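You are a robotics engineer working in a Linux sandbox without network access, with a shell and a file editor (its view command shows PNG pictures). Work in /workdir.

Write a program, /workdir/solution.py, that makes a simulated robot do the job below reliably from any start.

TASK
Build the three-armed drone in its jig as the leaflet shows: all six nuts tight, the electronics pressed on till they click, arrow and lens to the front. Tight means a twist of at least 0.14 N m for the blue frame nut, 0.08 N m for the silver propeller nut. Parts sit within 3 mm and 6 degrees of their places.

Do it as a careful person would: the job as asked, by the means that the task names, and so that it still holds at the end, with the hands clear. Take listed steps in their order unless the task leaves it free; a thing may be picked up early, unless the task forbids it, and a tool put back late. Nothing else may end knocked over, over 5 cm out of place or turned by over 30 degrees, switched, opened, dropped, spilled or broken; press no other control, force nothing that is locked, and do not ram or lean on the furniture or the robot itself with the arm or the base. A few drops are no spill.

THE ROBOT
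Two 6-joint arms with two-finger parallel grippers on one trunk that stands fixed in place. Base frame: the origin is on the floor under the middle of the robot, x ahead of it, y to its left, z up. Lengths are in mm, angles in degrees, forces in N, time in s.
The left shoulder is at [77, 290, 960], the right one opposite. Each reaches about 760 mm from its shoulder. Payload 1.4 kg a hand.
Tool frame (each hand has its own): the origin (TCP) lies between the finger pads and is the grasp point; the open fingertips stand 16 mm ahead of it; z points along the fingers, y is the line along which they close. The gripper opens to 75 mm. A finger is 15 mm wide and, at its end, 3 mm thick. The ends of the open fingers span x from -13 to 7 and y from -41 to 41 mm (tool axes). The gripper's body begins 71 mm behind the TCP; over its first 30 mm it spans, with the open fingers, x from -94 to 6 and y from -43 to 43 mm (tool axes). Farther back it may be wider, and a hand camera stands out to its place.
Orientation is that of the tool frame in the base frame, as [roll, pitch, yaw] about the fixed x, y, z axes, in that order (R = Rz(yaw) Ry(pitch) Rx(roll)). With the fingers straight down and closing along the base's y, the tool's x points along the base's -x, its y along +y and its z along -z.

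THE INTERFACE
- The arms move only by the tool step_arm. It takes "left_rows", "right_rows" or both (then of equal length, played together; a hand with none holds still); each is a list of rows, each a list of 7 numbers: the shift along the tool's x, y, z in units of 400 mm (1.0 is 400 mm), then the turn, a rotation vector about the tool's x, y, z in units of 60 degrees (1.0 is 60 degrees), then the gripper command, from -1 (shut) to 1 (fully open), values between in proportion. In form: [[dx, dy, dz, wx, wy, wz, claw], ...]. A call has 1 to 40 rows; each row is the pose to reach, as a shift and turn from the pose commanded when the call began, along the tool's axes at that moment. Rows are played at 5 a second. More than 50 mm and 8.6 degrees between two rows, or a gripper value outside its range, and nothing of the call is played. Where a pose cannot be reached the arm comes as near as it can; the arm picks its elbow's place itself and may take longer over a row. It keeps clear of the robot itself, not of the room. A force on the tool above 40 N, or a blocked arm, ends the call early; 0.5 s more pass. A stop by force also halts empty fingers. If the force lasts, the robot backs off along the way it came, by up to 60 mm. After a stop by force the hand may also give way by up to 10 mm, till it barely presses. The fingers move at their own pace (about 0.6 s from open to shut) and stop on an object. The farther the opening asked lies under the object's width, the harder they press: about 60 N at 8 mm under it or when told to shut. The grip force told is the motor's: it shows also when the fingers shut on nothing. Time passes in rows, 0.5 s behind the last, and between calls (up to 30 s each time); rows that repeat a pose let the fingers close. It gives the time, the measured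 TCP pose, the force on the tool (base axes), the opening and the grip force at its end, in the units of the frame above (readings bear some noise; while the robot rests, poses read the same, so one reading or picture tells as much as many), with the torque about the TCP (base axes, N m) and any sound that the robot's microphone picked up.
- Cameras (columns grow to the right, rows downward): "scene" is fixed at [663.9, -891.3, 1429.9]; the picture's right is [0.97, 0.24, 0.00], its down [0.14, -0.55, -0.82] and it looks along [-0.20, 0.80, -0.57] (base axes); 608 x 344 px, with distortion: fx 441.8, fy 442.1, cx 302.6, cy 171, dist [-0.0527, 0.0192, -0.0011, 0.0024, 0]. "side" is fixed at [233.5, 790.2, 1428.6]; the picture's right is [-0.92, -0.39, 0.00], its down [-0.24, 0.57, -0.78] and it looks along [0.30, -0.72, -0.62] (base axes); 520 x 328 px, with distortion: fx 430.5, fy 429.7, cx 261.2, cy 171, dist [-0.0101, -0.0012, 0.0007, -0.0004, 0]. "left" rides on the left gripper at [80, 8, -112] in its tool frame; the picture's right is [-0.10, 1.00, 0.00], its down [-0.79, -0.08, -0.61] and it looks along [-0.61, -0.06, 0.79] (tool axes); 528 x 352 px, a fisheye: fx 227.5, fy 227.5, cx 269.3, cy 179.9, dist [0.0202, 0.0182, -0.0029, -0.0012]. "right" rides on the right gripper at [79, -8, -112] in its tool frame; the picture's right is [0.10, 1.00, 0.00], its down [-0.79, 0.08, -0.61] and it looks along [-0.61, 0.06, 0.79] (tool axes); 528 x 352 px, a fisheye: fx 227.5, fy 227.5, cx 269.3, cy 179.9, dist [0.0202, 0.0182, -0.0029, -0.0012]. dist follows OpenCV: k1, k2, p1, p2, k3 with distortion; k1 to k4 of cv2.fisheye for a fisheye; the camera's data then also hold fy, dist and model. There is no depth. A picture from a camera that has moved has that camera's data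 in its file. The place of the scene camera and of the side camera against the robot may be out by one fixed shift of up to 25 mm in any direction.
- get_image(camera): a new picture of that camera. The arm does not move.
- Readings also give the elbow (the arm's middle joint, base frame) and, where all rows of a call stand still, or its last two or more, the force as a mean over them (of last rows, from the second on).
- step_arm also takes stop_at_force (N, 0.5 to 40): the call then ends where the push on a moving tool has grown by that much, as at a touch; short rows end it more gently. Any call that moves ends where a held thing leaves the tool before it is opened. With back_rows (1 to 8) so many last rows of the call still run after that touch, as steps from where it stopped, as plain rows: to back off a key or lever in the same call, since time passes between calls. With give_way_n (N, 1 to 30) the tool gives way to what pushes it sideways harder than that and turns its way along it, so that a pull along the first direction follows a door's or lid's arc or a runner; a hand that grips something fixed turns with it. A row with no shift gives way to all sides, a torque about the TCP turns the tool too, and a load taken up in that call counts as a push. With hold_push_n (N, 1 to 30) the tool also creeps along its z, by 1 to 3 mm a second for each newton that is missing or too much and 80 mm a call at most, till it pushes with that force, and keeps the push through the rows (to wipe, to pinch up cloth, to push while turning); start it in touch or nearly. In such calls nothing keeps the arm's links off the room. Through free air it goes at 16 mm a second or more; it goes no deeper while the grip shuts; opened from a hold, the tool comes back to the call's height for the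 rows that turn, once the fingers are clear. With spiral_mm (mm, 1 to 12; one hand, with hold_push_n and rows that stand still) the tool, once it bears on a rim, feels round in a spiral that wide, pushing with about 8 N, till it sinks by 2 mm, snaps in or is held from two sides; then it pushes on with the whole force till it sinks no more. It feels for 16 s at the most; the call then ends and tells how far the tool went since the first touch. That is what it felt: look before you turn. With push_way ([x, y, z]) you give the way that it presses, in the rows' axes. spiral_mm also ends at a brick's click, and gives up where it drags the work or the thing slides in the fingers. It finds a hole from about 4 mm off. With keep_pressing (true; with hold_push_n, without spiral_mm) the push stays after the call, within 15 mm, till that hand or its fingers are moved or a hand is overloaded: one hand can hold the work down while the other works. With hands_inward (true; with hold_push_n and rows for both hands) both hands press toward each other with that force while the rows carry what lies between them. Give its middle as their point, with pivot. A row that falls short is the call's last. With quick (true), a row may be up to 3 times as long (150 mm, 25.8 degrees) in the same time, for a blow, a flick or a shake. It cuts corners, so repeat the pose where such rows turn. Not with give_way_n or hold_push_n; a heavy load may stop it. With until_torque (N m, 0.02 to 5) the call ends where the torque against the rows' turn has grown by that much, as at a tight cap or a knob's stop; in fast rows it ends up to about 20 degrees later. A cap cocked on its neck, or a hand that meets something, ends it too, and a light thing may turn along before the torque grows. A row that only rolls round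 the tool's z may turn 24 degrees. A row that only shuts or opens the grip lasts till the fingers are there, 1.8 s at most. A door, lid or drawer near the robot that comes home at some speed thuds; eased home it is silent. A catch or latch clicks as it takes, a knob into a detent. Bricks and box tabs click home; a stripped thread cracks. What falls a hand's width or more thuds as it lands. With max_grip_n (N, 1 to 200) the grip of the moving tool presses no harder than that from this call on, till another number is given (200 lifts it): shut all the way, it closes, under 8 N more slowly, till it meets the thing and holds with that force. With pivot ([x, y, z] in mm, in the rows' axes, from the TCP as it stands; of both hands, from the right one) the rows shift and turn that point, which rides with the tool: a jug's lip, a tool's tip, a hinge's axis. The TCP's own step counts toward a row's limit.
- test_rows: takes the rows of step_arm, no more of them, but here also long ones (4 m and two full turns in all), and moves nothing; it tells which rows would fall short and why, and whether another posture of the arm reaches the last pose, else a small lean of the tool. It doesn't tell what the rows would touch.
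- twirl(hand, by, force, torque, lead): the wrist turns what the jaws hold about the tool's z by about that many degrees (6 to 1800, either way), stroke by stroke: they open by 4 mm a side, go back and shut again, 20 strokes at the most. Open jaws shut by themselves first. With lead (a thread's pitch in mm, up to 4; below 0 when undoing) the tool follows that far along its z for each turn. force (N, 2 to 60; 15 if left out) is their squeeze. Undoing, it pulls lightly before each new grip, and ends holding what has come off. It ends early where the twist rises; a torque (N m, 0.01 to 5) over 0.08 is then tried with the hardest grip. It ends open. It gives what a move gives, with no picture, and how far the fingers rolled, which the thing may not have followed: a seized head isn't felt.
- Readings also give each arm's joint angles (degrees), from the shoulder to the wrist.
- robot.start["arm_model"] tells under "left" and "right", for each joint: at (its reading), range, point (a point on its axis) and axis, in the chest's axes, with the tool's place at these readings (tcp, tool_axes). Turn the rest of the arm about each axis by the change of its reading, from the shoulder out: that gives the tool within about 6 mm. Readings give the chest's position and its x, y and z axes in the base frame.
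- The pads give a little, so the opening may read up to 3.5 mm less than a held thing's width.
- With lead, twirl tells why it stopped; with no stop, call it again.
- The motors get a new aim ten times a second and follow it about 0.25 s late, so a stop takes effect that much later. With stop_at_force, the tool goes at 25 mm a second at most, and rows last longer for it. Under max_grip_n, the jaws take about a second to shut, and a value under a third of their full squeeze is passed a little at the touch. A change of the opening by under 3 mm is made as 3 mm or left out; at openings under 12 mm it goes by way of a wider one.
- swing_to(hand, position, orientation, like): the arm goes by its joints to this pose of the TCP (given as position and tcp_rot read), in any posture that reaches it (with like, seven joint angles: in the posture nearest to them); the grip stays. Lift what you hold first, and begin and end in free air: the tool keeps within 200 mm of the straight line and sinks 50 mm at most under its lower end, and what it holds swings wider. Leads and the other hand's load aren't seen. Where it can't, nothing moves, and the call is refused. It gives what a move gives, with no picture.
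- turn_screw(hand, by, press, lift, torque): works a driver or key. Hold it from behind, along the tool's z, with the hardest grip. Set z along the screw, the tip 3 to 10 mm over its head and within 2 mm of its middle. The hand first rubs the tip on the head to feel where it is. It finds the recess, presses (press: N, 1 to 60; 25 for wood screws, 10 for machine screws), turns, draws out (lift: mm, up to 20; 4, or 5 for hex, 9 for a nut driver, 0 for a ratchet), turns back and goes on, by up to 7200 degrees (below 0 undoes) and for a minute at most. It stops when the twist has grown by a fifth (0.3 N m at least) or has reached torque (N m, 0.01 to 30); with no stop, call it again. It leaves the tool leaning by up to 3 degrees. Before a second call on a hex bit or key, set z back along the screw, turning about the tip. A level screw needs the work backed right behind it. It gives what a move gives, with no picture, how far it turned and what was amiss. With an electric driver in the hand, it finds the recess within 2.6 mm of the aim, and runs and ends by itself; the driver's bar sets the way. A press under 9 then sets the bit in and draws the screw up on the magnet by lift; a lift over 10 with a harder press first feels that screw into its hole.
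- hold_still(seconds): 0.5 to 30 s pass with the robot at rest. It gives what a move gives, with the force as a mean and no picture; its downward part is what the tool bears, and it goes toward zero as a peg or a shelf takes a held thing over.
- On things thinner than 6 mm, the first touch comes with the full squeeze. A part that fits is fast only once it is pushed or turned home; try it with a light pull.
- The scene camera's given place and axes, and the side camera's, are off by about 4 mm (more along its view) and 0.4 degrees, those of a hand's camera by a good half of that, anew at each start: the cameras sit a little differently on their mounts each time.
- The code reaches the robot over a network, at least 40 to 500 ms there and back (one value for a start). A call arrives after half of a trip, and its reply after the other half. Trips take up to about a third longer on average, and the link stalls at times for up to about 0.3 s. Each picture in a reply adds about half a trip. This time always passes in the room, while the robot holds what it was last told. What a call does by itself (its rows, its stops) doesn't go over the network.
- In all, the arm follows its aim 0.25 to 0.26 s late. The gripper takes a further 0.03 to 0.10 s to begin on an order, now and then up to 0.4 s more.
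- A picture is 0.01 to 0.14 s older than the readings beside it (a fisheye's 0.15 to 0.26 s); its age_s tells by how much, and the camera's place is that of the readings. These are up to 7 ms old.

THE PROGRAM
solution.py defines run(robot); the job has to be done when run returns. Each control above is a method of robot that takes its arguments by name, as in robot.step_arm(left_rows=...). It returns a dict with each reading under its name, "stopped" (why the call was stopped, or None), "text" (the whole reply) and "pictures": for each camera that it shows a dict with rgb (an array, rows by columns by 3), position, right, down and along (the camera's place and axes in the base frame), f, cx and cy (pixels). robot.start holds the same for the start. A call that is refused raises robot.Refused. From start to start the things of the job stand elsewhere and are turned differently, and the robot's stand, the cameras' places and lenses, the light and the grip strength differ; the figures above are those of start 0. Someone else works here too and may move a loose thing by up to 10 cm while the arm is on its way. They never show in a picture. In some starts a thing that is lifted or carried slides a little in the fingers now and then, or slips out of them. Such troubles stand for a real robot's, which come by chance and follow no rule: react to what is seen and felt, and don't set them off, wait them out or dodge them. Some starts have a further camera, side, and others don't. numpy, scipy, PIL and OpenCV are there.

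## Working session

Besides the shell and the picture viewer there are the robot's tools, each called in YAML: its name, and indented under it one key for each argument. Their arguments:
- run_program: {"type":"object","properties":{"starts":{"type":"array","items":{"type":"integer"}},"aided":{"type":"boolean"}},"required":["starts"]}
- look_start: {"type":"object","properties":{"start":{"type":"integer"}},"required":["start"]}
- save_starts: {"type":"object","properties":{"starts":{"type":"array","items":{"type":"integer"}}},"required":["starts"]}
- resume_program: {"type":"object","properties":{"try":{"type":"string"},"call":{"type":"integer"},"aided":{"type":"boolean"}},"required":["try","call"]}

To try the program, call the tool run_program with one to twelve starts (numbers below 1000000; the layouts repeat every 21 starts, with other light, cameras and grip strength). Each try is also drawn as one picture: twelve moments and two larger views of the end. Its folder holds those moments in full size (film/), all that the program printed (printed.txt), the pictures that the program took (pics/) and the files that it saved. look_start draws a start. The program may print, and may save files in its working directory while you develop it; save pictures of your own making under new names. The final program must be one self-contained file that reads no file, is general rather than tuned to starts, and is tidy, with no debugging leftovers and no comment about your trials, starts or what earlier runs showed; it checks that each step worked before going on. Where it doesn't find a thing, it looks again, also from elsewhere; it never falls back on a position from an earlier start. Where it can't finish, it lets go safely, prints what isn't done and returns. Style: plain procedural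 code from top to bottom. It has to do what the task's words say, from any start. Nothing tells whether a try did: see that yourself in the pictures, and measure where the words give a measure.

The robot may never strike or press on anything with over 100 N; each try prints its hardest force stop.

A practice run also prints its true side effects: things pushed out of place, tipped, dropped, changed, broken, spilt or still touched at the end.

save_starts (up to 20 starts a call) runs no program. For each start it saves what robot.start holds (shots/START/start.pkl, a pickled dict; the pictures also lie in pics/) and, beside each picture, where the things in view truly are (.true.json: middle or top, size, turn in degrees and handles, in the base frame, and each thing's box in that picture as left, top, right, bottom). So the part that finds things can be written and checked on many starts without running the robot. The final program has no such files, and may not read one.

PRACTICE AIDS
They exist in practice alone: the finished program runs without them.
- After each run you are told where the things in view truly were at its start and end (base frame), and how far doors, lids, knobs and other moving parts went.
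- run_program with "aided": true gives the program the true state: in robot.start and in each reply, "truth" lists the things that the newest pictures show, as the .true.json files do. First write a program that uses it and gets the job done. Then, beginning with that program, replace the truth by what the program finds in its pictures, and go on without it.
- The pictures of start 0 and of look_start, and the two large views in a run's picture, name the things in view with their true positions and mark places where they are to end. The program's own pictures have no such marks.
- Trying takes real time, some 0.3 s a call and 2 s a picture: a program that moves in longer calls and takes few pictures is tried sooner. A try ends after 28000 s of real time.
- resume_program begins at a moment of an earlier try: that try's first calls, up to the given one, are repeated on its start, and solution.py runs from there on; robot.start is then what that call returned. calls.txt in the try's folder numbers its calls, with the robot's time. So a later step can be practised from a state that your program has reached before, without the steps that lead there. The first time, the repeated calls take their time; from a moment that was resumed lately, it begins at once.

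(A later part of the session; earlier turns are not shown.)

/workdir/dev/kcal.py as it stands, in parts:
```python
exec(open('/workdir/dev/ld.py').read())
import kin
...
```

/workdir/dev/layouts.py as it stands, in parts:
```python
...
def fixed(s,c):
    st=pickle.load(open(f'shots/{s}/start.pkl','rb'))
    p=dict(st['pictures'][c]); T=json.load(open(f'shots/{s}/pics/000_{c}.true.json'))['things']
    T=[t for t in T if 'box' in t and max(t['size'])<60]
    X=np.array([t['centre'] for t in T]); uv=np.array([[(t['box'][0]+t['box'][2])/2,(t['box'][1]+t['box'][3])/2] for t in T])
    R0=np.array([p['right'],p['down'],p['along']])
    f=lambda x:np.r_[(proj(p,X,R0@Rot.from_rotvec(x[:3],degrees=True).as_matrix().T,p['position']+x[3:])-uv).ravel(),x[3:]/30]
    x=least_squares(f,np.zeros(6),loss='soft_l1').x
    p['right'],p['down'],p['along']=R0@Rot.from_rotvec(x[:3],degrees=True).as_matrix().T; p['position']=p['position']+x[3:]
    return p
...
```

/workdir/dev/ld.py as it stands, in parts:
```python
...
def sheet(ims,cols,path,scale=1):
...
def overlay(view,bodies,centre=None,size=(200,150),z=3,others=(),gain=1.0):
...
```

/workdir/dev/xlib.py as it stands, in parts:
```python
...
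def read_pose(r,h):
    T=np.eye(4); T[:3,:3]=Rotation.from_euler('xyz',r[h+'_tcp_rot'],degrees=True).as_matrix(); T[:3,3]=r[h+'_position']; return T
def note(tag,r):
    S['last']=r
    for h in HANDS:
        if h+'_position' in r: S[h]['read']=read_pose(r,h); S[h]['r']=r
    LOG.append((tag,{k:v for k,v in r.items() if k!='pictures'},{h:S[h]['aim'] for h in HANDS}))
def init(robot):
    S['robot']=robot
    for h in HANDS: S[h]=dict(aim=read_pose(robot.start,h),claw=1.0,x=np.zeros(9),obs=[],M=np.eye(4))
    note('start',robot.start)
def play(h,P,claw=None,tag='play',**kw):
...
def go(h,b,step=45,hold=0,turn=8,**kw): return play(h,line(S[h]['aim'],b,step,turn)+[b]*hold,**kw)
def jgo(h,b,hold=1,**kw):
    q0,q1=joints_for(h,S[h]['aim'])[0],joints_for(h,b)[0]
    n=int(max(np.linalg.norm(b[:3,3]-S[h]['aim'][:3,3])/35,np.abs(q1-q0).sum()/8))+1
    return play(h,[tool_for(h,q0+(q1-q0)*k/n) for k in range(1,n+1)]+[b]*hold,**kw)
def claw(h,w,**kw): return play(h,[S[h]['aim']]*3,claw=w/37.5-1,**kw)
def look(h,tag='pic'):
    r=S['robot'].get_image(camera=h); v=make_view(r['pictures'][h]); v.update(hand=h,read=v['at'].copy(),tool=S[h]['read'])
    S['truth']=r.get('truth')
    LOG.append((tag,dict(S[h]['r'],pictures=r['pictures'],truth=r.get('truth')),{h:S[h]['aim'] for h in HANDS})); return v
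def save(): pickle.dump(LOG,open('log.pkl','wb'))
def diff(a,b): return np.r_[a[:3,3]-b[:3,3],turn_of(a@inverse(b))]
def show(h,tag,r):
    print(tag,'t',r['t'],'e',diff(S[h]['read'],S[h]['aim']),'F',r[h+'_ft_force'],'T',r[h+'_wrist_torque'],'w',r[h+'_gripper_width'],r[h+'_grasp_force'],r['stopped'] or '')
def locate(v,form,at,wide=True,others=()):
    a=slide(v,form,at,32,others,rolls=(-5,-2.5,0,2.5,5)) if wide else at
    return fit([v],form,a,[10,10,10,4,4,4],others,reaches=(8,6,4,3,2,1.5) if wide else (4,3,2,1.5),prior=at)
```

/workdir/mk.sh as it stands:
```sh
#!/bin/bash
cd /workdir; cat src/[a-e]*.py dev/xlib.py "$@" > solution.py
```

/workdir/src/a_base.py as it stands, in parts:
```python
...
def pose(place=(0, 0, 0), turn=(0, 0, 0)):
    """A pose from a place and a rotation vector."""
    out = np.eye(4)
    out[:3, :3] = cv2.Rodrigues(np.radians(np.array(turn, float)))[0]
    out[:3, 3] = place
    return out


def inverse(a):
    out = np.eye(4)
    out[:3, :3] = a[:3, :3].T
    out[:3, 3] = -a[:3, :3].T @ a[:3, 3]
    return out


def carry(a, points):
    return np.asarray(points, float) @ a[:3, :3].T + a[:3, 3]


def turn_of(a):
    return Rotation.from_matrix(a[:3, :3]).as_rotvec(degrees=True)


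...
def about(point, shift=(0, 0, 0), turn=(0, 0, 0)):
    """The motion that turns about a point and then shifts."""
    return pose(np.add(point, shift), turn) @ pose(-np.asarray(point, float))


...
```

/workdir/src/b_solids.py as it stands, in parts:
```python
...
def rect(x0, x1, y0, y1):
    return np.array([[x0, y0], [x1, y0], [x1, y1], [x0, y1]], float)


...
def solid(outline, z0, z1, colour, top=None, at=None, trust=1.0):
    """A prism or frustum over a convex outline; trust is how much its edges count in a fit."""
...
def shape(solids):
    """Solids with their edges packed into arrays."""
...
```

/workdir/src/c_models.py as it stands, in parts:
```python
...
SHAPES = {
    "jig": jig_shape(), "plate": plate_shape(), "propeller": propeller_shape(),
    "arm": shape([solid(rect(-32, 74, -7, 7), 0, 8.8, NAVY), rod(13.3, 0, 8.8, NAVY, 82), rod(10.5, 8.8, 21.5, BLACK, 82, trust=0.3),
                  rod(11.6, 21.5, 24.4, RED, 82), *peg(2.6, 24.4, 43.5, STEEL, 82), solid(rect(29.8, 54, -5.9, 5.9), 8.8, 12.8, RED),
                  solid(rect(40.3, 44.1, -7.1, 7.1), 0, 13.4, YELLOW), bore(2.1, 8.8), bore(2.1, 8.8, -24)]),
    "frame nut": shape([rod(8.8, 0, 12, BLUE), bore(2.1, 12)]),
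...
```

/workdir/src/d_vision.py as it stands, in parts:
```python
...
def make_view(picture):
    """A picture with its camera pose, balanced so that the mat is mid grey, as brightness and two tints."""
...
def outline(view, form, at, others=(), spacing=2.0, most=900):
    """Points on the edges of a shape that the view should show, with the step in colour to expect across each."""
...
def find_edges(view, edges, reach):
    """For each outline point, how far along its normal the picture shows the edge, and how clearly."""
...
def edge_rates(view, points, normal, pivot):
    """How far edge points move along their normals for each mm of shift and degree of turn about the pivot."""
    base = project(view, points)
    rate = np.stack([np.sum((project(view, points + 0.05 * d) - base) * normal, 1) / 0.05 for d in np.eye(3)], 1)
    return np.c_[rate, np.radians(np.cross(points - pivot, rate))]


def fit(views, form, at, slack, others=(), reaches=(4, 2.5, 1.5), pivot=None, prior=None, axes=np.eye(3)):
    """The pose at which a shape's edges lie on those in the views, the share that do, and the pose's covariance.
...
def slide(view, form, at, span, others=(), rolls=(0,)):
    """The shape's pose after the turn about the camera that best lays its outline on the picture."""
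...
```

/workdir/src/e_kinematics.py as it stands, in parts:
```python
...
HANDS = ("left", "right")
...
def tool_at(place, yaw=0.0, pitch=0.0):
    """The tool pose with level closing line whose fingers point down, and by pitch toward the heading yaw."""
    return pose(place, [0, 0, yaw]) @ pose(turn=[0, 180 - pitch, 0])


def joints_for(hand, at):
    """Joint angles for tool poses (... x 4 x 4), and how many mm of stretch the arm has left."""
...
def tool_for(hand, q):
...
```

View /tmp/a.png

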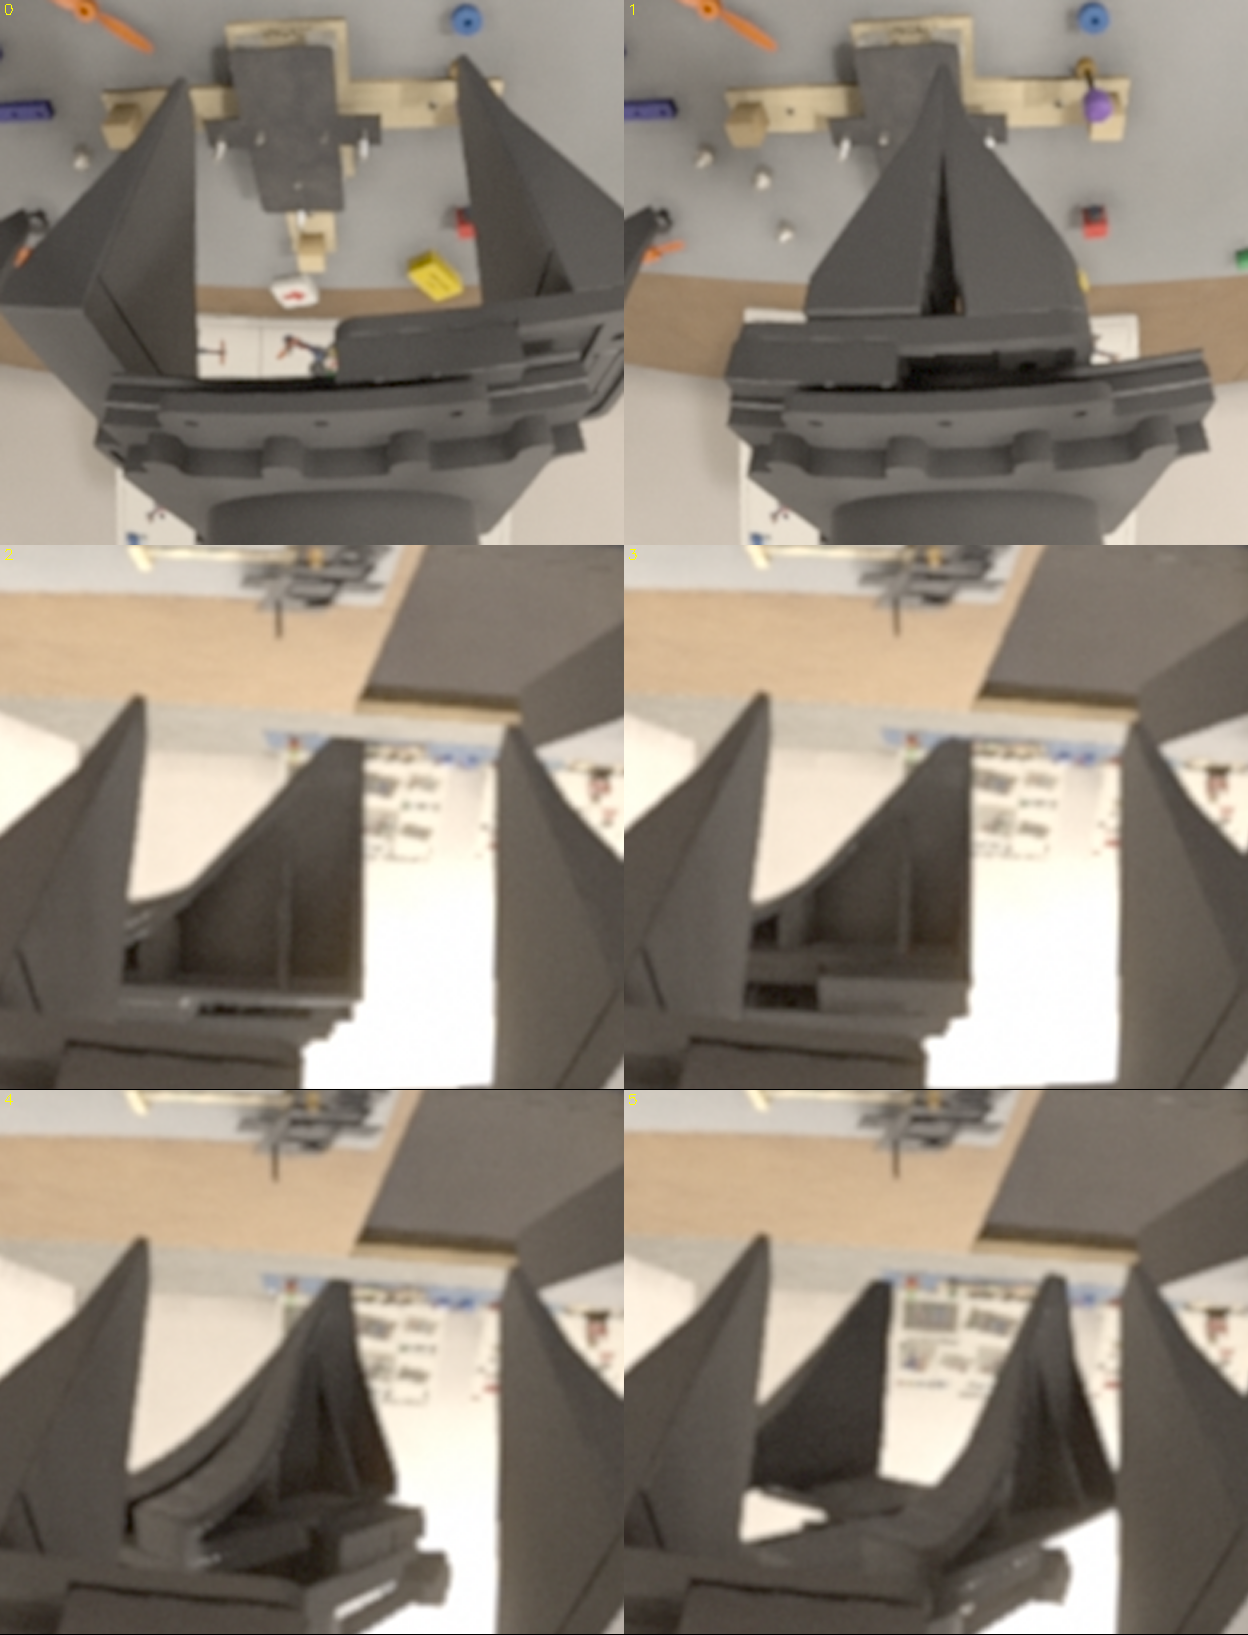

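```bash
cd /workdir && cat > dev/fba.py <<'E'
exec(open('/workdir/dev/ld.py').read()); exec(open('/workdir/dev/xlib.py').read())
P=dict(xf=6.5,x0=-2,t0=3,x1=-20,t1=7.5,z1=-8,x2=-62,t2=30,d2=3,g=0,zt=16,xf2=6.5)
def fing(p,w):
    S=[]
    for s in (1,-1):
        R=lambda x0,x1,a,b: rect(x0,x1,*sorted((s*(w/2+p['g']+a),s*(w/2+p['g']+b))))
        S+=[solid(R(p['x1'],p['xf'],0,p['t1']),p['z1'],p['zt'],(62,62,62),top=R(p['x0'],p['xf'],0,p['t0'])),
            solid(R(p['x2'],p['xf2'],p['d2'],p['t2']),-60,p['z1'],(62,62,62),top=R(p['x1'],p['xf'],0,p['t1']),trust=0.5)]
    return shape(S)
V=[]
def add(r,cam,h,sl):
    v=make_view(r['pictures'][cam]); T=read_pose(r,h); v['at']=inverse(T)@v['at']; V.append(dict(v=v,w=r[h+'_gripper_width'],at=np.eye(4),sl=np.array(sl),own=cam==h))
for s in range(20):
    d=pickle.load(open(f'shots/{s}/start.pkl','rb'))
    for h in HANDS: add(d,h,h,[2,2,3,.25,.25,.25])
L=pickle.load(open('runs/005_start3/log.pkl','rb'))
own=[r for t,r in L if t=='own']; gr=[r for t,r in L if t=='grip']
for k in (2,4,6): add(own[k],'left','left',[2,2,3,.25,.25,.25])
for k in (0,1,2,3,4,8,10):
    add({**own[k],'pictures':gr[k]['pictures']},'right','left',[15,15,15,4,4,4])
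for o in V:
    F=fing(P,o['w']); o['at']=slide(o['v'],F,np.eye(4),10 if o['own'] else 30)
for reach in (6,5,4,3,3,2,2,1.5):
    N=list(P); n=len(N); H=np.zeros((n+6*len(V),)*2); b=np.zeros(len(H)); H[:n,:n]=np.diag([1e3 if k=='zt' else 0.05 for k in N]); res=[]
    for i,o in enumerate(V):
        F=fing(P,o['w']); v=o['v']; eye=v['at'][:3,3]
        o['at'],sh,_=fit([v],F,o['at'],o['sl'],reaches=(reach,),pivot=eye if o['own'] else np.zeros(3),prior=np.eye(4),axes=v['at'][:3,:3]); o['sh']=sh
        e=outline(v,F,o['at']); g,c=find_edges(v,e,reach); piv=eye if o['own'] else np.zeros(3); rb=edge_rates(v,carry(o['at'],e['local']),e['normal'],piv); s=e['share'][:,None]
        rp=[]
        for k in N:
            G=fing({**P,k:P[k]+.01},o['w']); rp.append(np.sum((((G['a']-F['a'])[e['edge']]*(1-s)+(G['b']-F['b'])[e['edge']]*s)/.01@o['at'][:3,:3].T)*rb[:,:3],1))
        A=np.column_stack(rp+[rb]); w=c*e['trust']/(1+(g/(0.4*reach))**2)**2*0.2; idx=np.r_[np.arange(n),n+6*i+np.arange(6)]
        H[np.ix_(idx,idx)]+=(A.T*w)@A; b[idx]+=(A.T*w)@g
        j=idx[n:]; x=np.r_[carry(o['at'],piv)-piv,turn_of(o['at'])]; H[j,j]+=1/o['sl']**2; b[j]-=x/o['sl']**2; o['x']=x
    x=np.linalg.solve(H,b)
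    for i,k in enumerate(N): P[k]+=x[i]
    for i,o in enumerate(V):
        piv=o['v']['at'][:3,3] if o['own'] else np.zeros(3); o['at']=about(piv,x[n+6*i:][:3],x[n+6*i:][3:6])@o['at']
print({k:round(float(v),1) for k,v in P.items()}, np.round([o['sh'] for o in V],2))
X=np.array([o['x'] for o in V[:40]]); print(X[::2].mean(0),X[1::2].mean(0),X.std(0)); print([o['x'] for o in V[6:7]+V[40:43]]); print(X[[0,1,4,13]])
sheet([overlay(o['v'],[(fing(P,o['w']),o['at'])],carry(o['at'],[0,0,-15]),(200,130),3.5,gain=1.6) for o in [V[i] for i in (0,3,40,43,45,48)]],2,'/tmp/a.png')
E
python dev/fba.py
```

```text
{'xf': 6.8, 'x0': -4.3, 't0': 2.1, 'x1': -25.3, 't1': 6.9, 'z1': -10.7, 'x2': -66.1, 't2': 29.0, 'd2': 3.1, 'g': -0.0, 'zt': 16.0, 'xf2': 5.4} [0.44 0.52 0.47 0.43 0.42 0.46 0.48 0.48 0.41 0.53 0.48 0.52 0.46 0.48 0.49 0.52 0.48 0.54 0.46 0.31 0.51 0.48 0.49 0.51 0.44 0.47 0.44 0.48 0.44 0.46 0.45 0.48 0.45 0.52 0.51 0.51 0.47 0.36 0.44
 0.48 0.4  0.41 0.43 0.88 0.82 0.72 0.72 0.45 0.53 0.63]
[ 0.18 -0.05 -2.54  0.02  0.03  0.01] [ 0.16 -0.14 -1.68  0.2  -0.06 -0.07] [1.51 1.1  1.77 0.16 0.22 0.13]
[array([-0.57, -0.96, -2.22, -0.16, -0.29, -0.05]), array([-2.45, -0.5 , -2.24,  0.15, -0.03, -0.09]), array([-2.16, -1.08, -2.04, -0.04, -0.06,  0.05]), array([-2.44, -0.93, -1.86,  0.06, -0.2 ,  0.02])]
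[[ 0.08 -0.8  -1.71 -0.08  0.33  0.22]
 [-0.82  1.84  3.45  0.33  0.09 -0.24]
 [-0.75 -1.04 -1.66 -0.18 -0.27  0.11]
 [-1.95 -0.64 -2.91  0.24  0.14 -0.15]]
```

View /tmp/a.png

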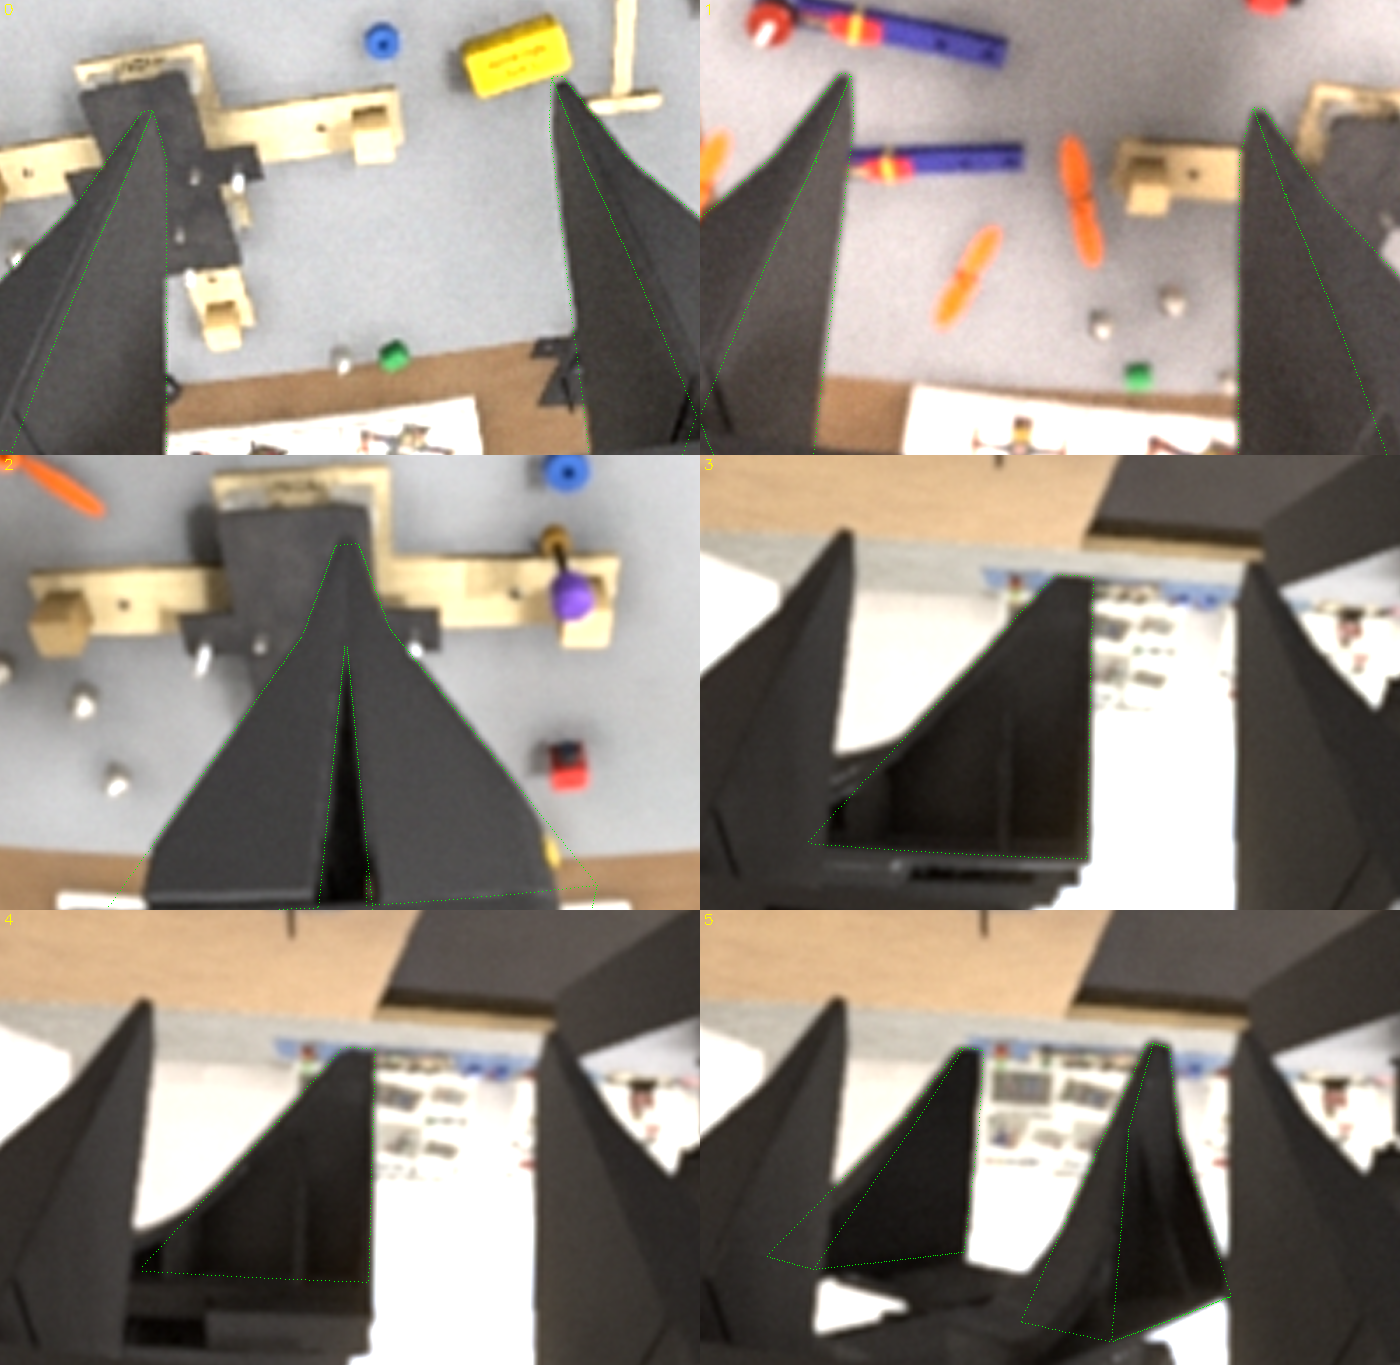

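```bash
cd /workdir && cat >> src/c_models.py <<'E'


def finger_shape(opening):
    """The two fingers as the cameras show them, and the gripper's body, in the tool's axes."""
    solids = [solid(rect(-94, 14, -62, 62), -130, -62, (62, 62, 62), trust=0)]
    for side in (1, -1):
        tip, waist, root = (rect(x, 6.8, *sorted((side * (opening / 2 + a), side * (opening / 2 + b))))
                            for x, a, b in ((-4.3, 0, 2.1), (-25.3, 0, 6.9), (-66, 3.1, 29)))
        solids += [solid(waist, -12.8, 13.9, (62, 62, 62), tip), solid(root, -62, -12.8, (62, 62, 62), waist, trust=0.3)]
    return shape(solids)
E
cat >> dev/xlib.py <<'E'
PRI=np.array([0,0,0,0,0,0,0.7,-0.4,0.5]); SIG=np.array([1.5,1.5,1.5,2.5,2.5,2,.7,.7,.7])
def bend(q,x):
    a=np.radians; g4=np.sin(a(q[1]+q[2]+q[3]))*200; g3=np.sin(a(q[1]+q[2]-14))*252+g4; g2=np.sin(a(q[1]))*264+g3
    return x[:6]+np.array([0,x[6]*g2/400,x[7]*g3/400,x[8]*g4/200,0,0])
def true_of(h,T,x=None):
    q=joints_for(h,T)[0]; return tool_for(h,q+bend(q,S[h]['x'] if x is None else x))@inverse(tool_for(h,q))@T
def aim_of(h,T):
    q=joints_for(h,T)[0]; d=bend(q,S[h]['x']); d=bend(q-d,S[h]['x']); return tool_for(h,q-d)
def mount(h):
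    v=make_view(S['robot'].start['pictures'][h]); v['at']=inverse(read_pose(S['robot'].start,h))@v['at']; F=finger_shape(75)
    a,sh,_=fit([v],F,slide(v,F,np.eye(4),8),[2,2,3,.25,.25,.25],reaches=(4,3,2,1.5),pivot=v['at'][:3,3],prior=np.eye(4),axes=v['at'][:3,:3])
    S[h]['mount']=inverse(a)@v['at']; print(h,'mount',diff(a,np.eye(4)),sh)
def see(h,tag='pic'):
    v=look(h,tag); v['tool']=true_of(h,S[h]['read']); v['at']=v['tool']@S[h]['mount']; v['near']=[(finger_shape(S[h]['r'][h+'_gripper_width']),v['tool'])]; return v
def anchor(h,v,form,J,wide=False,others=()):
    a,sh,cov=locate(v,form,J,wide,others); M=J@inverse(a)
    v['at']=M@v['at']; v['tool']=M@v['tool']; v['near']=[(f,M@a) for f,a in v['near']]
    if sh>0.45:
        from scipy.optimize import least_squares
        S[h]['obs'].append((S[h]['read'],v['tool']))
        def res(x): return np.concatenate([diff(true_of(h,r,x),t)*[1,1,1,3,3,3] for r,t in S[h]['obs'][-25:]]+[(x-PRI)/SIG])
        S[h]['x']=least_squares(res,S[h]['x'],loss='soft_l1').x
    return sh,diff(v['tool'],inverse(M)@v['tool'])
DEAD=np.array([.12,.4,.4,.4,.08,.2])
def nudge(h,target_read,tries=5,tol=0.5,verbose=False):
    for k in range(tries):
        e=diff(target_read,S[h]['read'])
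        if verbose: print('   nudge',e)
        if np.linalg.norm(e[:2])<tol and abs(e[2])<1.5 and np.abs(e[3:]).max()<0.5: break
        qt,qr,qa=(joints_for(h,t)[0] for t in (target_read,S[h]['read'],S[h]['aim']))
        c=tool_for(h,qa+(qt-qr)); go(h,c,hold=1)
    return diff(target_read,S[h]['read'])
def shake(h,T,amps=(1.6,-1.45,1.3,-1.15,1.0,-.85,.7,-.5,.25,0),rep=1,**kw):
    q=joints_for(h,T)[0]
    return play(h,[tool_for(h,q+a*DEAD*np.array([1,1,-1,1,1,1])) for a in amps for _ in range(rep)],**kw)
E
cat > dev/x2.py <<'E'
def run(robot):
    init(robot); h='right'; J=pose([476,26,742]); mount(h); S[h]['x']=PRI.copy()
    try:
        for k,T in enumerate((tool_at([450,-60,870],20,15),tool_at([420,-120,850],-70,0),tool_at([470,-80,850],90,-10))):
            jgo(h,T); print('anchor',anchor(h,see(h),SHAPES['jig'],J,True))
        print(S[h]['x'])
        A=pose([423,-230,742],[0,0,-88])@pose([-31.6,0,0])
        G=tool_at([18,0,18],180,0)
        jgo(h,aim_of(h,pose([0,0,55])@A@G),claw=-0.1)
        v=see(h); A,sh,_=fit([v],SHAPES['arm'],slide(v,SHAPES['arm'],A,10),[5,5,1,.3,.3,3],prior=A); print('arm',diff(A,np.eye(4)),sh)
        T=aim_of(h,A@G); go(h,pose([0,0,15])@T); 
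        for rep in (1,2):
            r=shake(h,pose([0,0,15])@T,rep=rep); show(h,'shake',r)
        b=diff(S[h]['read'],S[h]['aim'])
        go(h,pose(-b[:3])@T); r=shake(h,pose(-b[:3])@T,rep=2); show(h,'down',r); print(diff(S[h]['read'],T))
        r=claw(h,0); show(h,'grip',r)
        held=inverse(true_of(h,S[h]['read']))@A
        go(h,pose([0,0,70])@S[h]['aim'])
        goal=J@pose([0,-44,30],[0,0,-90])
        jgo(h,aim_of(h,pose([0,0,36])@goal@inverse(held)))
        def measure(tag):
            v=see(h,tag); print(tag,'anchor',anchor(h,v,SHAPES['jig'],J,others=[(SHAPES['arm'],v['tool']@held)]))
            a,sh,cov=fit([v],SHAPES['arm'],v['tool']@held,[2,2,2,2,2,2],[(SHAPES['jig'],J)],reaches=(5,3,2,1.5))
            print('   part-goal',diff(a,goal),'share %.2f'%sh,'sd',np.sqrt(np.diag(cov)),'held',diff(inverse(v['tool'])@a,held))
            return a
        for off in ((0,0),(1,0),(0,1.5),(-2,0),(0,-3)):
            a=measure('hover')
            want=pose([*off,27.5])@goal; T=want@inverse(a)@S[h]['read']
            for k in range(3):
                e=diff(T,S[h]['read']); 
                if k and np.linalg.norm(e[:3])<0.6: break
                r=shake(h,about(S[h]['aim'][:3,3],e[:3],e[3:])@S[h]['aim'],rep=2); print('   err',diff(S[h]['read'],T))
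            a=measure('aligned %s'%(off,)); top=S[h]['aim']; r0=S[h]['read']
            for k in range(1,6):
                r=go(h,pose([0,0,-8*k])@top,step=2,hold=1); print('   down',8*k,diff(S[h]['read'],r0),r[h+'_ft_force'],[x for x in r if 'sound' in x or 'hear' in x])
                if r['stopped'] or -diff(S[h]['read'],r0)[2]<8*k-18: break
            a=measure('low')
            go(h,pose([0,0,8])@top,step=5,hold=1); show(h,'up',S['last'])
    finally: save()
E
./mk.sh dev/x2.py
```

```text
(no output)
```

run_program:
  starts: [0]
  aided: true

```text
start 0: the program ran to its end; ended at 172 s after 74 calls; force stops 0; side effects: tc arm1 is still touched; picture: runs/007_start0/film.png
truly, at the start (base frame, mm): motor arm middle [349.0, -254.0, 764.0], turned -105.0 degrees; orange propeller middle [556.0, -216.0, 746.0], turned 111.0 degrees; motor arm middle [423.0, -230.0, 764.0], turned -88.0 degrees; orange propeller middle [608.0, -314.0, 746.0], turned -2.0 degrees; motor arm middle [469.0, -222.0, 764.0], turned -90.0 degrees; orange propeller middle [489.0, -362.0, 744.0], turned -12.0 degrees; upper frame plate middle [711.0, 297.0, 760.0], turned -105.0 degrees; blue frame nut middle [425.0, 155.0, 748.0], turned -6.0 degrees; blue frame nut middle [338.0, 118.0, 748.0], turned -95.0 degrees; blue frame nut middle [363.0, 173.0, 748.0], turned -94.0 degrees; silver propeller nut middle [536.0, -98.0, 751.0], turned -99.0 degrees; silver propeller nut middle [568.0, -138.0, 751.0], turned 36.0 degrees; silver propeller nut middle [678.0, 97.0, 751.0], turned 160.0 degrees; flight controller middle [410.0, 349.0, 749.0], turned 18.0 degrees; flight battery middle [443.0, 225.0, 751.0], turned -77.0 degrees; nose camera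 middle [348.0, -105.0, 752.0], turned 141.0 degrees
truly, at the end (base frame, mm): motor arm middle [349.0, -254.0, 764.0], turned -105.0 degrees; orange propeller middle [556.0, -216.0, 746.0], turned 111.0 degrees; motor arm middle [473.0, -53.0, 823.0], turned -90.0 degrees; orange propeller middle [608.0, -314.0, 746.0], turned -2.0 degrees; motor arm middle [469.0, -222.0, 764.0], turned -90.0 degrees; orange propeller middle [489.0, -362.0, 744.0], turned -12.0 degrees; upper frame plate middle [711.0, 297.0, 760.0], turned -105.0 degrees; blue frame nut middle [425.0, 155.0, 748.0], turned -6.0 degrees; blue frame nut middle [338.0, 118.0, 748.0], turned -95.0 degrees; blue frame nut middle [363.0, 173.0, 748.0], turned -94.0 degrees; silver propeller nut middle [536.0, -98.0, 751.0], turned -99.0 degrees; silver propeller nut middle [568.0, -138.0, 751.0], turned 36.0 degrees; silver propeller nut middle [678.0, 97.0, 751.0], turned 160.0 degrees; flight controller middle [410.0, 349.0, 749.0], turned 18.0 degrees; flight battery middle [443.0, 225.0, 751.0], turned -77.0 degrees; nose camera middle [348.0, -105.0, 752.0], turned 141.0 degrees
0.07] share 0.80 sd [0.08 0.07 0.14 0.13 0.21 0.07] held [-0.98  0.38 -0.33 -1.2  -0.06 -0.15]
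   err [-1.37  0.93  4.67  0.4   0.06 -0.07]
   err [ 0.13 -1.07 -1.03 -0.2   0.26  0.13]
   err [-0.27  0.43 -1.63 -0.    0.16  0.03]
aligned (-2, 0) anchor (np.float64(0.799552489117194), array([ 0.52, -0.07, -0.99,  0.14,  0.06, -0.11]))
   part-goal [-2.22  0.54 26.08 -0.22 -0.09 -0.26] share 0.84 sd [0.07 0.06 0.14 0.12 0.19 0.07] held [-0.87  0.23 -0.45 -1.16  0.03 -0.03]
   down 8 [ 0.8   0.7  -3.2   0.11 -0.4  -0.  ] [0.4, -0.1, 0.1] []
   down 16 [  0.6    0.8  -10.2    0.21  -0.5   -0.  ] [-1.7, -1.7, -0.1] []
   down 24 [  1.3    0.4  -17.8    0.11  -0.5   -0.  ] [-0.3, -0.3, 0.3] []
   down 32 [  1.1    0.3  -25.1    0.21  -0.6   -0.  ] [-1.6, -1.5, 2.1] []
   down 40 [  1.5    0.4  -25.3    0.21  -0.7   -0.  ] [0.0, 0.9, 3.8] []
low anchor (np.float64(0.8067673232460439), array([ 0.48, -0.97,  0.14,  0.22,  0.2 , -0.  ]))
   part-goal [-0.81  0.01  2.07 -0.02 -0.88  0.04] share 0.83 sd [0.09 0.06 0.17 0.13 0.2  0.08] held [-0.81  0.37 -0.59 -0.92  0.14 -0.24]
up t 145.1 e [-0.15 -0.   -5.72 -0.28  0.15  0.15] F [0.8, 0.2, -0.8] T [0.01, 0.02, 0.01] w 12.9 59.8 
hover anchor (np.float64(0.79808859221565), array([ 0.62, -0.32, -0.85,  0.18,  0.  , -0.05]))
   part-goal [-1.53 -0.24 31.15 -0.48 -0.22 -0.18] share 0.82 sd [0.08 0.06 0.14 0.12 0.2  0.07] held [-0.88  0.29 -0.42 -1.17  0.07 -0.06]
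   err [-0.57  0.93  3.11  0.32 -0.01  0.02]
   err [ 0.93  0.83  2.71  0.12 -0.11 -0.18]
   err [-1.77 -0.67 -0.29 -0.08 -0.02  0.02]
aligned (0, -3) anchor (np.float64(0.8326037264618662), array([ 0.21,  0.35, -0.56,  0.22,  0.03,  0.07]))
   part-goal [-2.18 -3.1  27.38 -0.04  0.01  0.17] share 0.85 sd [0.07 0.06 0.14 0.12 0.2  0.07] held [-0.86  0.31 -0.36 -1.16  0.08 -0.1 ]
   down 8 [ 0.7  0.1 -2.6  0.1 -0.1 -0. ] [-0.9, -0.9, 1.2] []
   down 16 [  2.2   0.6 -10.1   0.2  -0.2  -0.1] [-0.8, 0.4, -0.9] []
   down 24 [  2.9    2.2  -22.8    0.31  -0.29  -0.  ] [3.2, 2.4, -1.0] []
   down 32 [  2.7    1.   -25.9    0.31  -0.29  -0.1 ] [-2.8, -1.2, 2.7] []
   down 40 [  2.9    2.   -26.2    0.41  -0.69  -0.01] [0.0, 1.5, 3.6] []
low anchor (np.float64(0.8007523074802527), array([-0.32,  1.28,  0.83, -0.97,  0.01,  0.1 ]))
   part-goal [ 0.39 -0.45  2.42 -0.87 -0.71  0.19] share 0.82 sd [0.08 0.07 0.16 0.13 0.2  0.08] held [-0.86  0.19 -0.52 -1.14  0.15 -0.08]
up t 171.8 e [-0.36  1.68 -6.08 -0.03  0.32 -0.  ] F [-0.4, 0.5, -0.5] T [0.05, 0.0, 0.02] w 12.9 59.9
```

```bash
cd /workdir && head -62 runs/007_start0/printed.txt | cut -c1-170
```

```text
right mount [-0.77  1.55  6.37  0.12  0.18 -0.21] 0.7311928576233014
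anchor (np.float64(0.8348757579370615), array([ 0.6 ,  1.3 ,  3.93,  0.09, -1.43, -0.98]))
anchor (np.float64(0.921621997761501), array([ 0.12,  0.56,  0.28, -0.01,  0.09,  0.16]))
anchor (np.float64(0.7748993425038795), array([-0.4 ,  2.42,  2.45, -1.03, -0.4 , -0.69]))
[ 0.53 -0.56  0.43 -0.7  -1.22  1.34  0.32 -0.09  0.5 ]
arm [ 424.43 -198.36  742.56   -0.38   -0.32  -88.55] 0.8452104798890073
shake t 27.5 e [ 0.35  1.1   0.24 -0.04 -0.18  0.15] F [-0.3, 0.4, -0.3] T [-0.03, -0.03, -0.01] w 33.3 0.1 
shake t 32.1 e [-0.05  0.5  -0.36 -0.15 -0.08  0.25] F [0.0, -1.1, -0.7] T [0.01, -0.04, -0.01] w 33.3 0.1 
down t 37.4 e [ 0.1   0.4  -0.52 -0.15  0.02  0.25] F [-0.2, -0.6, -0.5] T [0.01, -0.04, -0.01] w 33.3 0.1 
[ 0.15 -0.1  -0.16 -0.15  0.02  0.25]
grip t 38.8 e [ 0.    0.3  -0.42 -0.15  0.02  0.25] F [-0.5, -0.5, 0.9] T [0.01, -0.02, 0.01] w 12.9 59.7 
hover anchor (np.float64(0.7720026113733496), array([ 1.38, -1.  , -0.92, -0.33,  0.35, -0.02]))
   part-goal [ 3.46  1.22 36.24 -0.18  0.58 -0.16] share 0.81 sd [0.08 0.07 0.15 0.13 0.19 0.07] held [-0.96  0.11 -0.36 -0.35  0.09  0.28]
   err [-0.61 -0.51 -2.79 -0.17  0.08 -0.16]
   err [-2.51 -1.01 -1.79 -0.08  0.28  0.24]
   err [ 0.39  1.39  2.11  0.03 -0.22 -0.17]
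aligned (0, 0) anchor (np.float64(0.7840882436368953), array([ 0.66,  0.11, -0.43, -0.15,  0.3 , -0.08]))
   part-goal [-0.31  1.82 29.5   0.14  0.01  0.  ] share 0.84 sd [0.08 0.07 0.15 0.13 0.2  0.08] held [-0.93  0.2  -0.31 -0.55  0.07  0.06]
   down 8 [-1.1 -0.9 -5.1 -0.1 -0.  -0. ] [0.8, 0.0, 1.7] []
   down 16 [-1.3 -1.7 -7.  -0.2 -0.1 -0. ] [-2.8, -1.7, 2.3] []
   down 24 [-1.  -1.9 -7.3 -0.2 -0.2 -0.1] [-0.3, -0.6, 5.8] []
   down 32 [-0.8  -1.9  -7.8  -0.19 -0.3  -0.1 ] [-1.4, 0.3, 7.4] []
low anchor (np.float64(0.6646051155551859), array([-0.75,  5.5 ,  2.71, -5.01, -0.86, -0.41]))
   part-goal [-1.98  3.53 23.15 -4.95 -1.19 -0.36] share 0.85 sd [0.07 0.06 0.14 0.12 0.18 0.08] held [-0.87  0.25 -0.38 -0.78  0.1  -0.01]
up t 68.6 e [-0.53  0.13 -3.72 -0.27 -0.19 -0.04] F [-1.0, -0.4, -0.9] T [-0.01, -0.05, 0.04] w 12.9 60.1 
hover anchor (np.float64(0.8048983459898855), array([ 1.17, -0.61, -1.43,  0.29,  0.23,  0.03]))
   part-goal [-0.05  0.24 34.83  0.04  0.03 -0.01] share 0.81 sd [0.08 0.07 0.15 0.12 0.2  0.08] held [-0.81  0.27 -0.47 -0.93  0.17  0.  ]
   err [0.56 1.82 4.21 0.34 0.03 0.19]
   err [-0.54 -0.98 -3.59 -0.16  0.32 -0.  ]
   err [-1.24 -0.68 -0.29 -0.06  0.23 -0.1 ]
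aligned (1, 0) anchor (np.float64(0.8074960426241066), array([ 0.59,  0.23, -0.66, -0.12,  0.3 ,  0.1 ]))
   part-goal [-0.77 -0.06 27.45 -0.27  0.25  0.06] share 0.83 sd [0.07 0.06 0.15 0.12 0.19 0.07] held [-0.88  0.32 -0.4  -0.83  0.06 -0.08]
   down 8 [ 0.  -0.1 -5.3  0.  -0.1 -0. ] [-0.2, 0.2, 0.2] []
   down 16 [  0.1  -0.4 -13.7   0.1  -0.1  -0. ] [-0.6, -0.6, -1.5] []
   down 24 [  1.3    0.9  -19.3    0.21  -0.3   -0.  ] [-0.6, -0.4, 0.1] []
   down 32 [  1.2    0.9  -25.1    0.21  -0.3    0.1 ] [0.5, 0.4, 0.6] []
   down 40 [  1.7    0.5  -25.8    0.11  -0.3   -0.  ] [0.6, 1.6, 2.8] []
low anchor (np.float64(0.803754766231129), array([-0.02,  0.03, -0.53,  0.25,  0.35,  0.21]))
   part-goal [0.35 0.35 1.87 0.19 0.07 0.19] share 0.83 sd [0.08 0.06 0.15 0.12 0.21 0.08] held [-0.9   0.27 -0.51 -0.88  0.07 -0.08]
up t 94.6 e [-0.55 -0.11 -6.58 -0.36  0.39  0.04] F [-0.7, -0.1, -1.3] T [0.03, 0.02, 0.0] w 12.9 59.5 
hover anchor (np.float64(0.7873341692323024), array([-0.14,  0.58, -1.24,  0.16,  0.08,  0.09]))
   part-goal [-0.21 -0.08 31.32 -0.25  0.23  0.11] share 0.84 sd [0.08 0.06 0.15 0.13 0.2  0.08] held [-0.87  0.31 -0.3  -0.96  0.15 -0.09]
   err [-0.09  0.8   5.71  0.36 -0.37 -0.1 ]
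   err [-1.09 -1.7  -3.19 -0.15  0.33  0.21]
   err [ 0.61  1.8   1.31  0.06 -0.17  0.  ]
aligned (0, 1.5) anchor (np.float64(0.7858037244983787), array([ 1.06, -0.1 , -0.24, -0.12,  0.22, -0.02]))
   part-goal [ 1.75  2.69 29.58 -0.14 -0.08 -0.01] share 0.81 sd [0.08 0.07 0.15 0.13 0.22 0.08] held [-0.92  0.33 -0.31 -0.88  0.09 -0.17]
   down 8 [ 0.1 -1.  -5.2  0.   0.   0. ] [0.5, 0.8, 0.6] []
   down 16 [ 0.2 -1.3 -6.   0.  -0.1 -0.1] [0.0, -0.8, 0.8] []
   down 24 [-0.4 -1.6 -7.7 -0.2 -0.3 -0. ] [-0.1, 0.5, 5.4] []
   down 32 [-0.1  -1.9  -8.2   0.01 -0.6  -0.11] [0.1, -0.4, 6.8] []
low anchor (np.float64(0.6654545324546766), array([-0.88,  5.75,  3.83, -5.38, -0.82, -0.24]))
   part-goal [ 0.42  4.8  23.8  -5.44 -1.5  -0.42] share 0.84 sd [0.07 0.06 0.15 0.13 0.19 0.07] held [-0.85  0.27 -0.31 -1.1   0.15 -0.07]
up t 118.8 e [ 0.88  0.11 -4.84 -0.17 -0.22  0.05] F [1.0, 1.1, -1.0] T [-0.02, -0.05, 0.0] w 12.9 60.2 
hover anchor (np.float64(0.8162569847652972), array([ 0.78, -0.41, -1.17,  0.32,  0.29,  0.07]))
   part-goal [ 3.5   1.93 34.78  0.3  -0.14 -0.07] share 0.80 sd [0.08 0.07 0.14 0.13 0.21 0.07] held [-0.98  0.38 -0.33 -1.2  -0.06 -0.15]
   err [-1.37  0.93  4.67  0.4   0.06 -0.07]
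   err [ 0.13 -1.07 -1.03 -0.2   0.26  0.13]
   err [-0.27  0.43 -1.63 -0.    0.16  0.03]
aligned (-2, 0) anchor (np.float64(0.799552489117194), array([ 0.52, -0.07, -0.99,  0.14,  0.06, -0.11]))
   part-goal [-2.22  0.54 26.08 -0.22 -0.09 -0.26] share 0.84 sd [0.07 0.06 0.14 0.12 0.19 0.07] held [-0.87  0.23 -0.45 -1.16  0.03 -0.03]
   down 8 [ 0.8   0.7  -3.2   0.11 -0.4  -0.  ] [0.4, -0.1, 0.1] []
```

```bash
cd /workdir && cat > /tmp/t.py <<'E'
exec(open('/workdir/dev/ld.py').read()); exec(open('/workdir/dev/xlib.py').read())
L=pickle.load(open('runs/007_start0/log.pkl','rb'))
ims=[r['pictures']['right']['rgb'][20:240,120:440] for t,r,a in L if t=='low' or t.startswith('aligned')]
sheet([ims[i] for i in (0,1,8,9)],2,'/tmp/a.png',2.2)
for t,r,a in L:
    if t=='low': print([x for x in r['truth'] if x['name']=='motor arm' and x['centre'][2]>770])
E
python /tmp/t.py
```

```text
[{'name': 'motor arm', 'centre': [474.0, -52.0, 816.0], 'size': [128.0, 27.0, 44.0], 'yaw': -90.0, 'tilt': 2, 'foot_top_z': [793.0, 838.0]}]
[{'name': 'motor arm', 'centre': [475.0, -51.0, 795.0], 'size': [128.0, 27.0, 44.0], 'yaw': -90.0, 'tilt': 1, 'foot_top_z': [773.0, 818.0]}]
[{'name': 'motor arm', 'centre': [476.0, -51.0, 816.0], 'size': [128.0, 27.0, 44.0], 'yaw': -90.0, 'tilt': 2, 'foot_top_z': [793.0, 839.0]}]
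[{'name': 'motor arm', 'centre': [474.0, -51.0, 795.0], 'size': [128.0, 27.0, 44.0], 'yaw': -90.0, 'tilt': 2, 'foot_top_z': [773.0, 818.0]}]
[{'name': 'motor arm', 'centre': [475.0, -52.0, 796.0], 'size': [128.0, 27.0, 44.0], 'yaw': -90.0, 'tilt': 2, 'foot_top_z': [773.0, 818.0]}]
```

View /tmp/a.png

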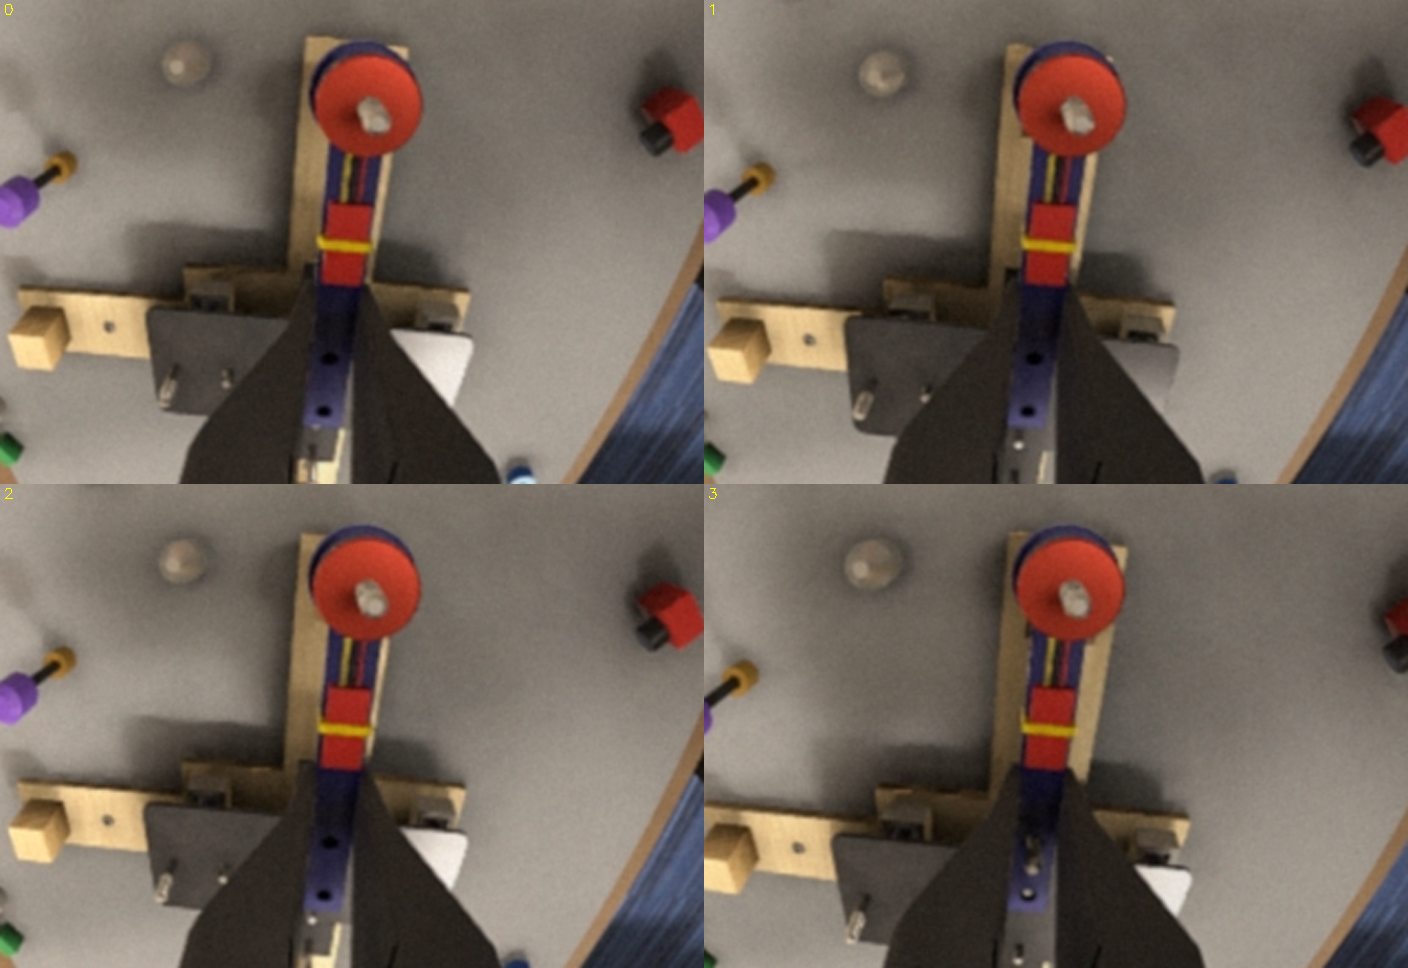

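```bash
cd /workdir
cat > dev/x3.py <<'E'
def run(robot):
    init(robot); h='right'; rng=np.random.default_rng(0)
    try:
        for B in (tool_at([474,-40,830],-90,0),tool_at([600,0,830],25,38)):
            jgo(h,B)
            def stat(name,fn,n=8):
                E=[];Q=[]
                for k in range(n):
                    T=pose(rng.normal(0,2,3))@B; fn(T); E.append(diff(S[h]['read'],T)[:3]); Q.append(joints_for(h,S[h]['read'])[0]-joints_for(h,T)[0])
                print(name.ljust(9),np.mean(E,0),np.std(E,0),np.mean(Q,0),np.std(Q,0))
            R=[]
            for k in range(4): go(h,B); R.append(diff(S[h]['read'],B)[:3])
            print('hold',np.array(R).ravel())
            stat('plain',lambda T:go(h,T,hold=1))
            stat('above',lambda T:play(h,[pose([0,0,z])@T for z in (20,20,15,10,5,0,0)]))
            stat('aboveslow',lambda T:play(h,[pose([0,0,z])@T for z in (20,20,18,16,14,12,10,8,6,4,2,0,0)]))
            for a0,n,rep in ((2,10,1),(3,20,1),(2,10,2),(3,16,2)):
                stat(f'sh{a0},{n},{rep}',lambda T:shake(h,T,[a0*(-1)**k*(1-k/n) for k in range(n+1)],rep))
            stat('spiral',lambda T:play(h,[pose(10*(1-k/24)*np.array([np.cos(k*1.05),np.sin(k*1.05),np.sin(k*1.4)]))@T for k in range(25)]))
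    finally: save()
E
./mk.sh dev/x3.py
```

```text
(no output)
```

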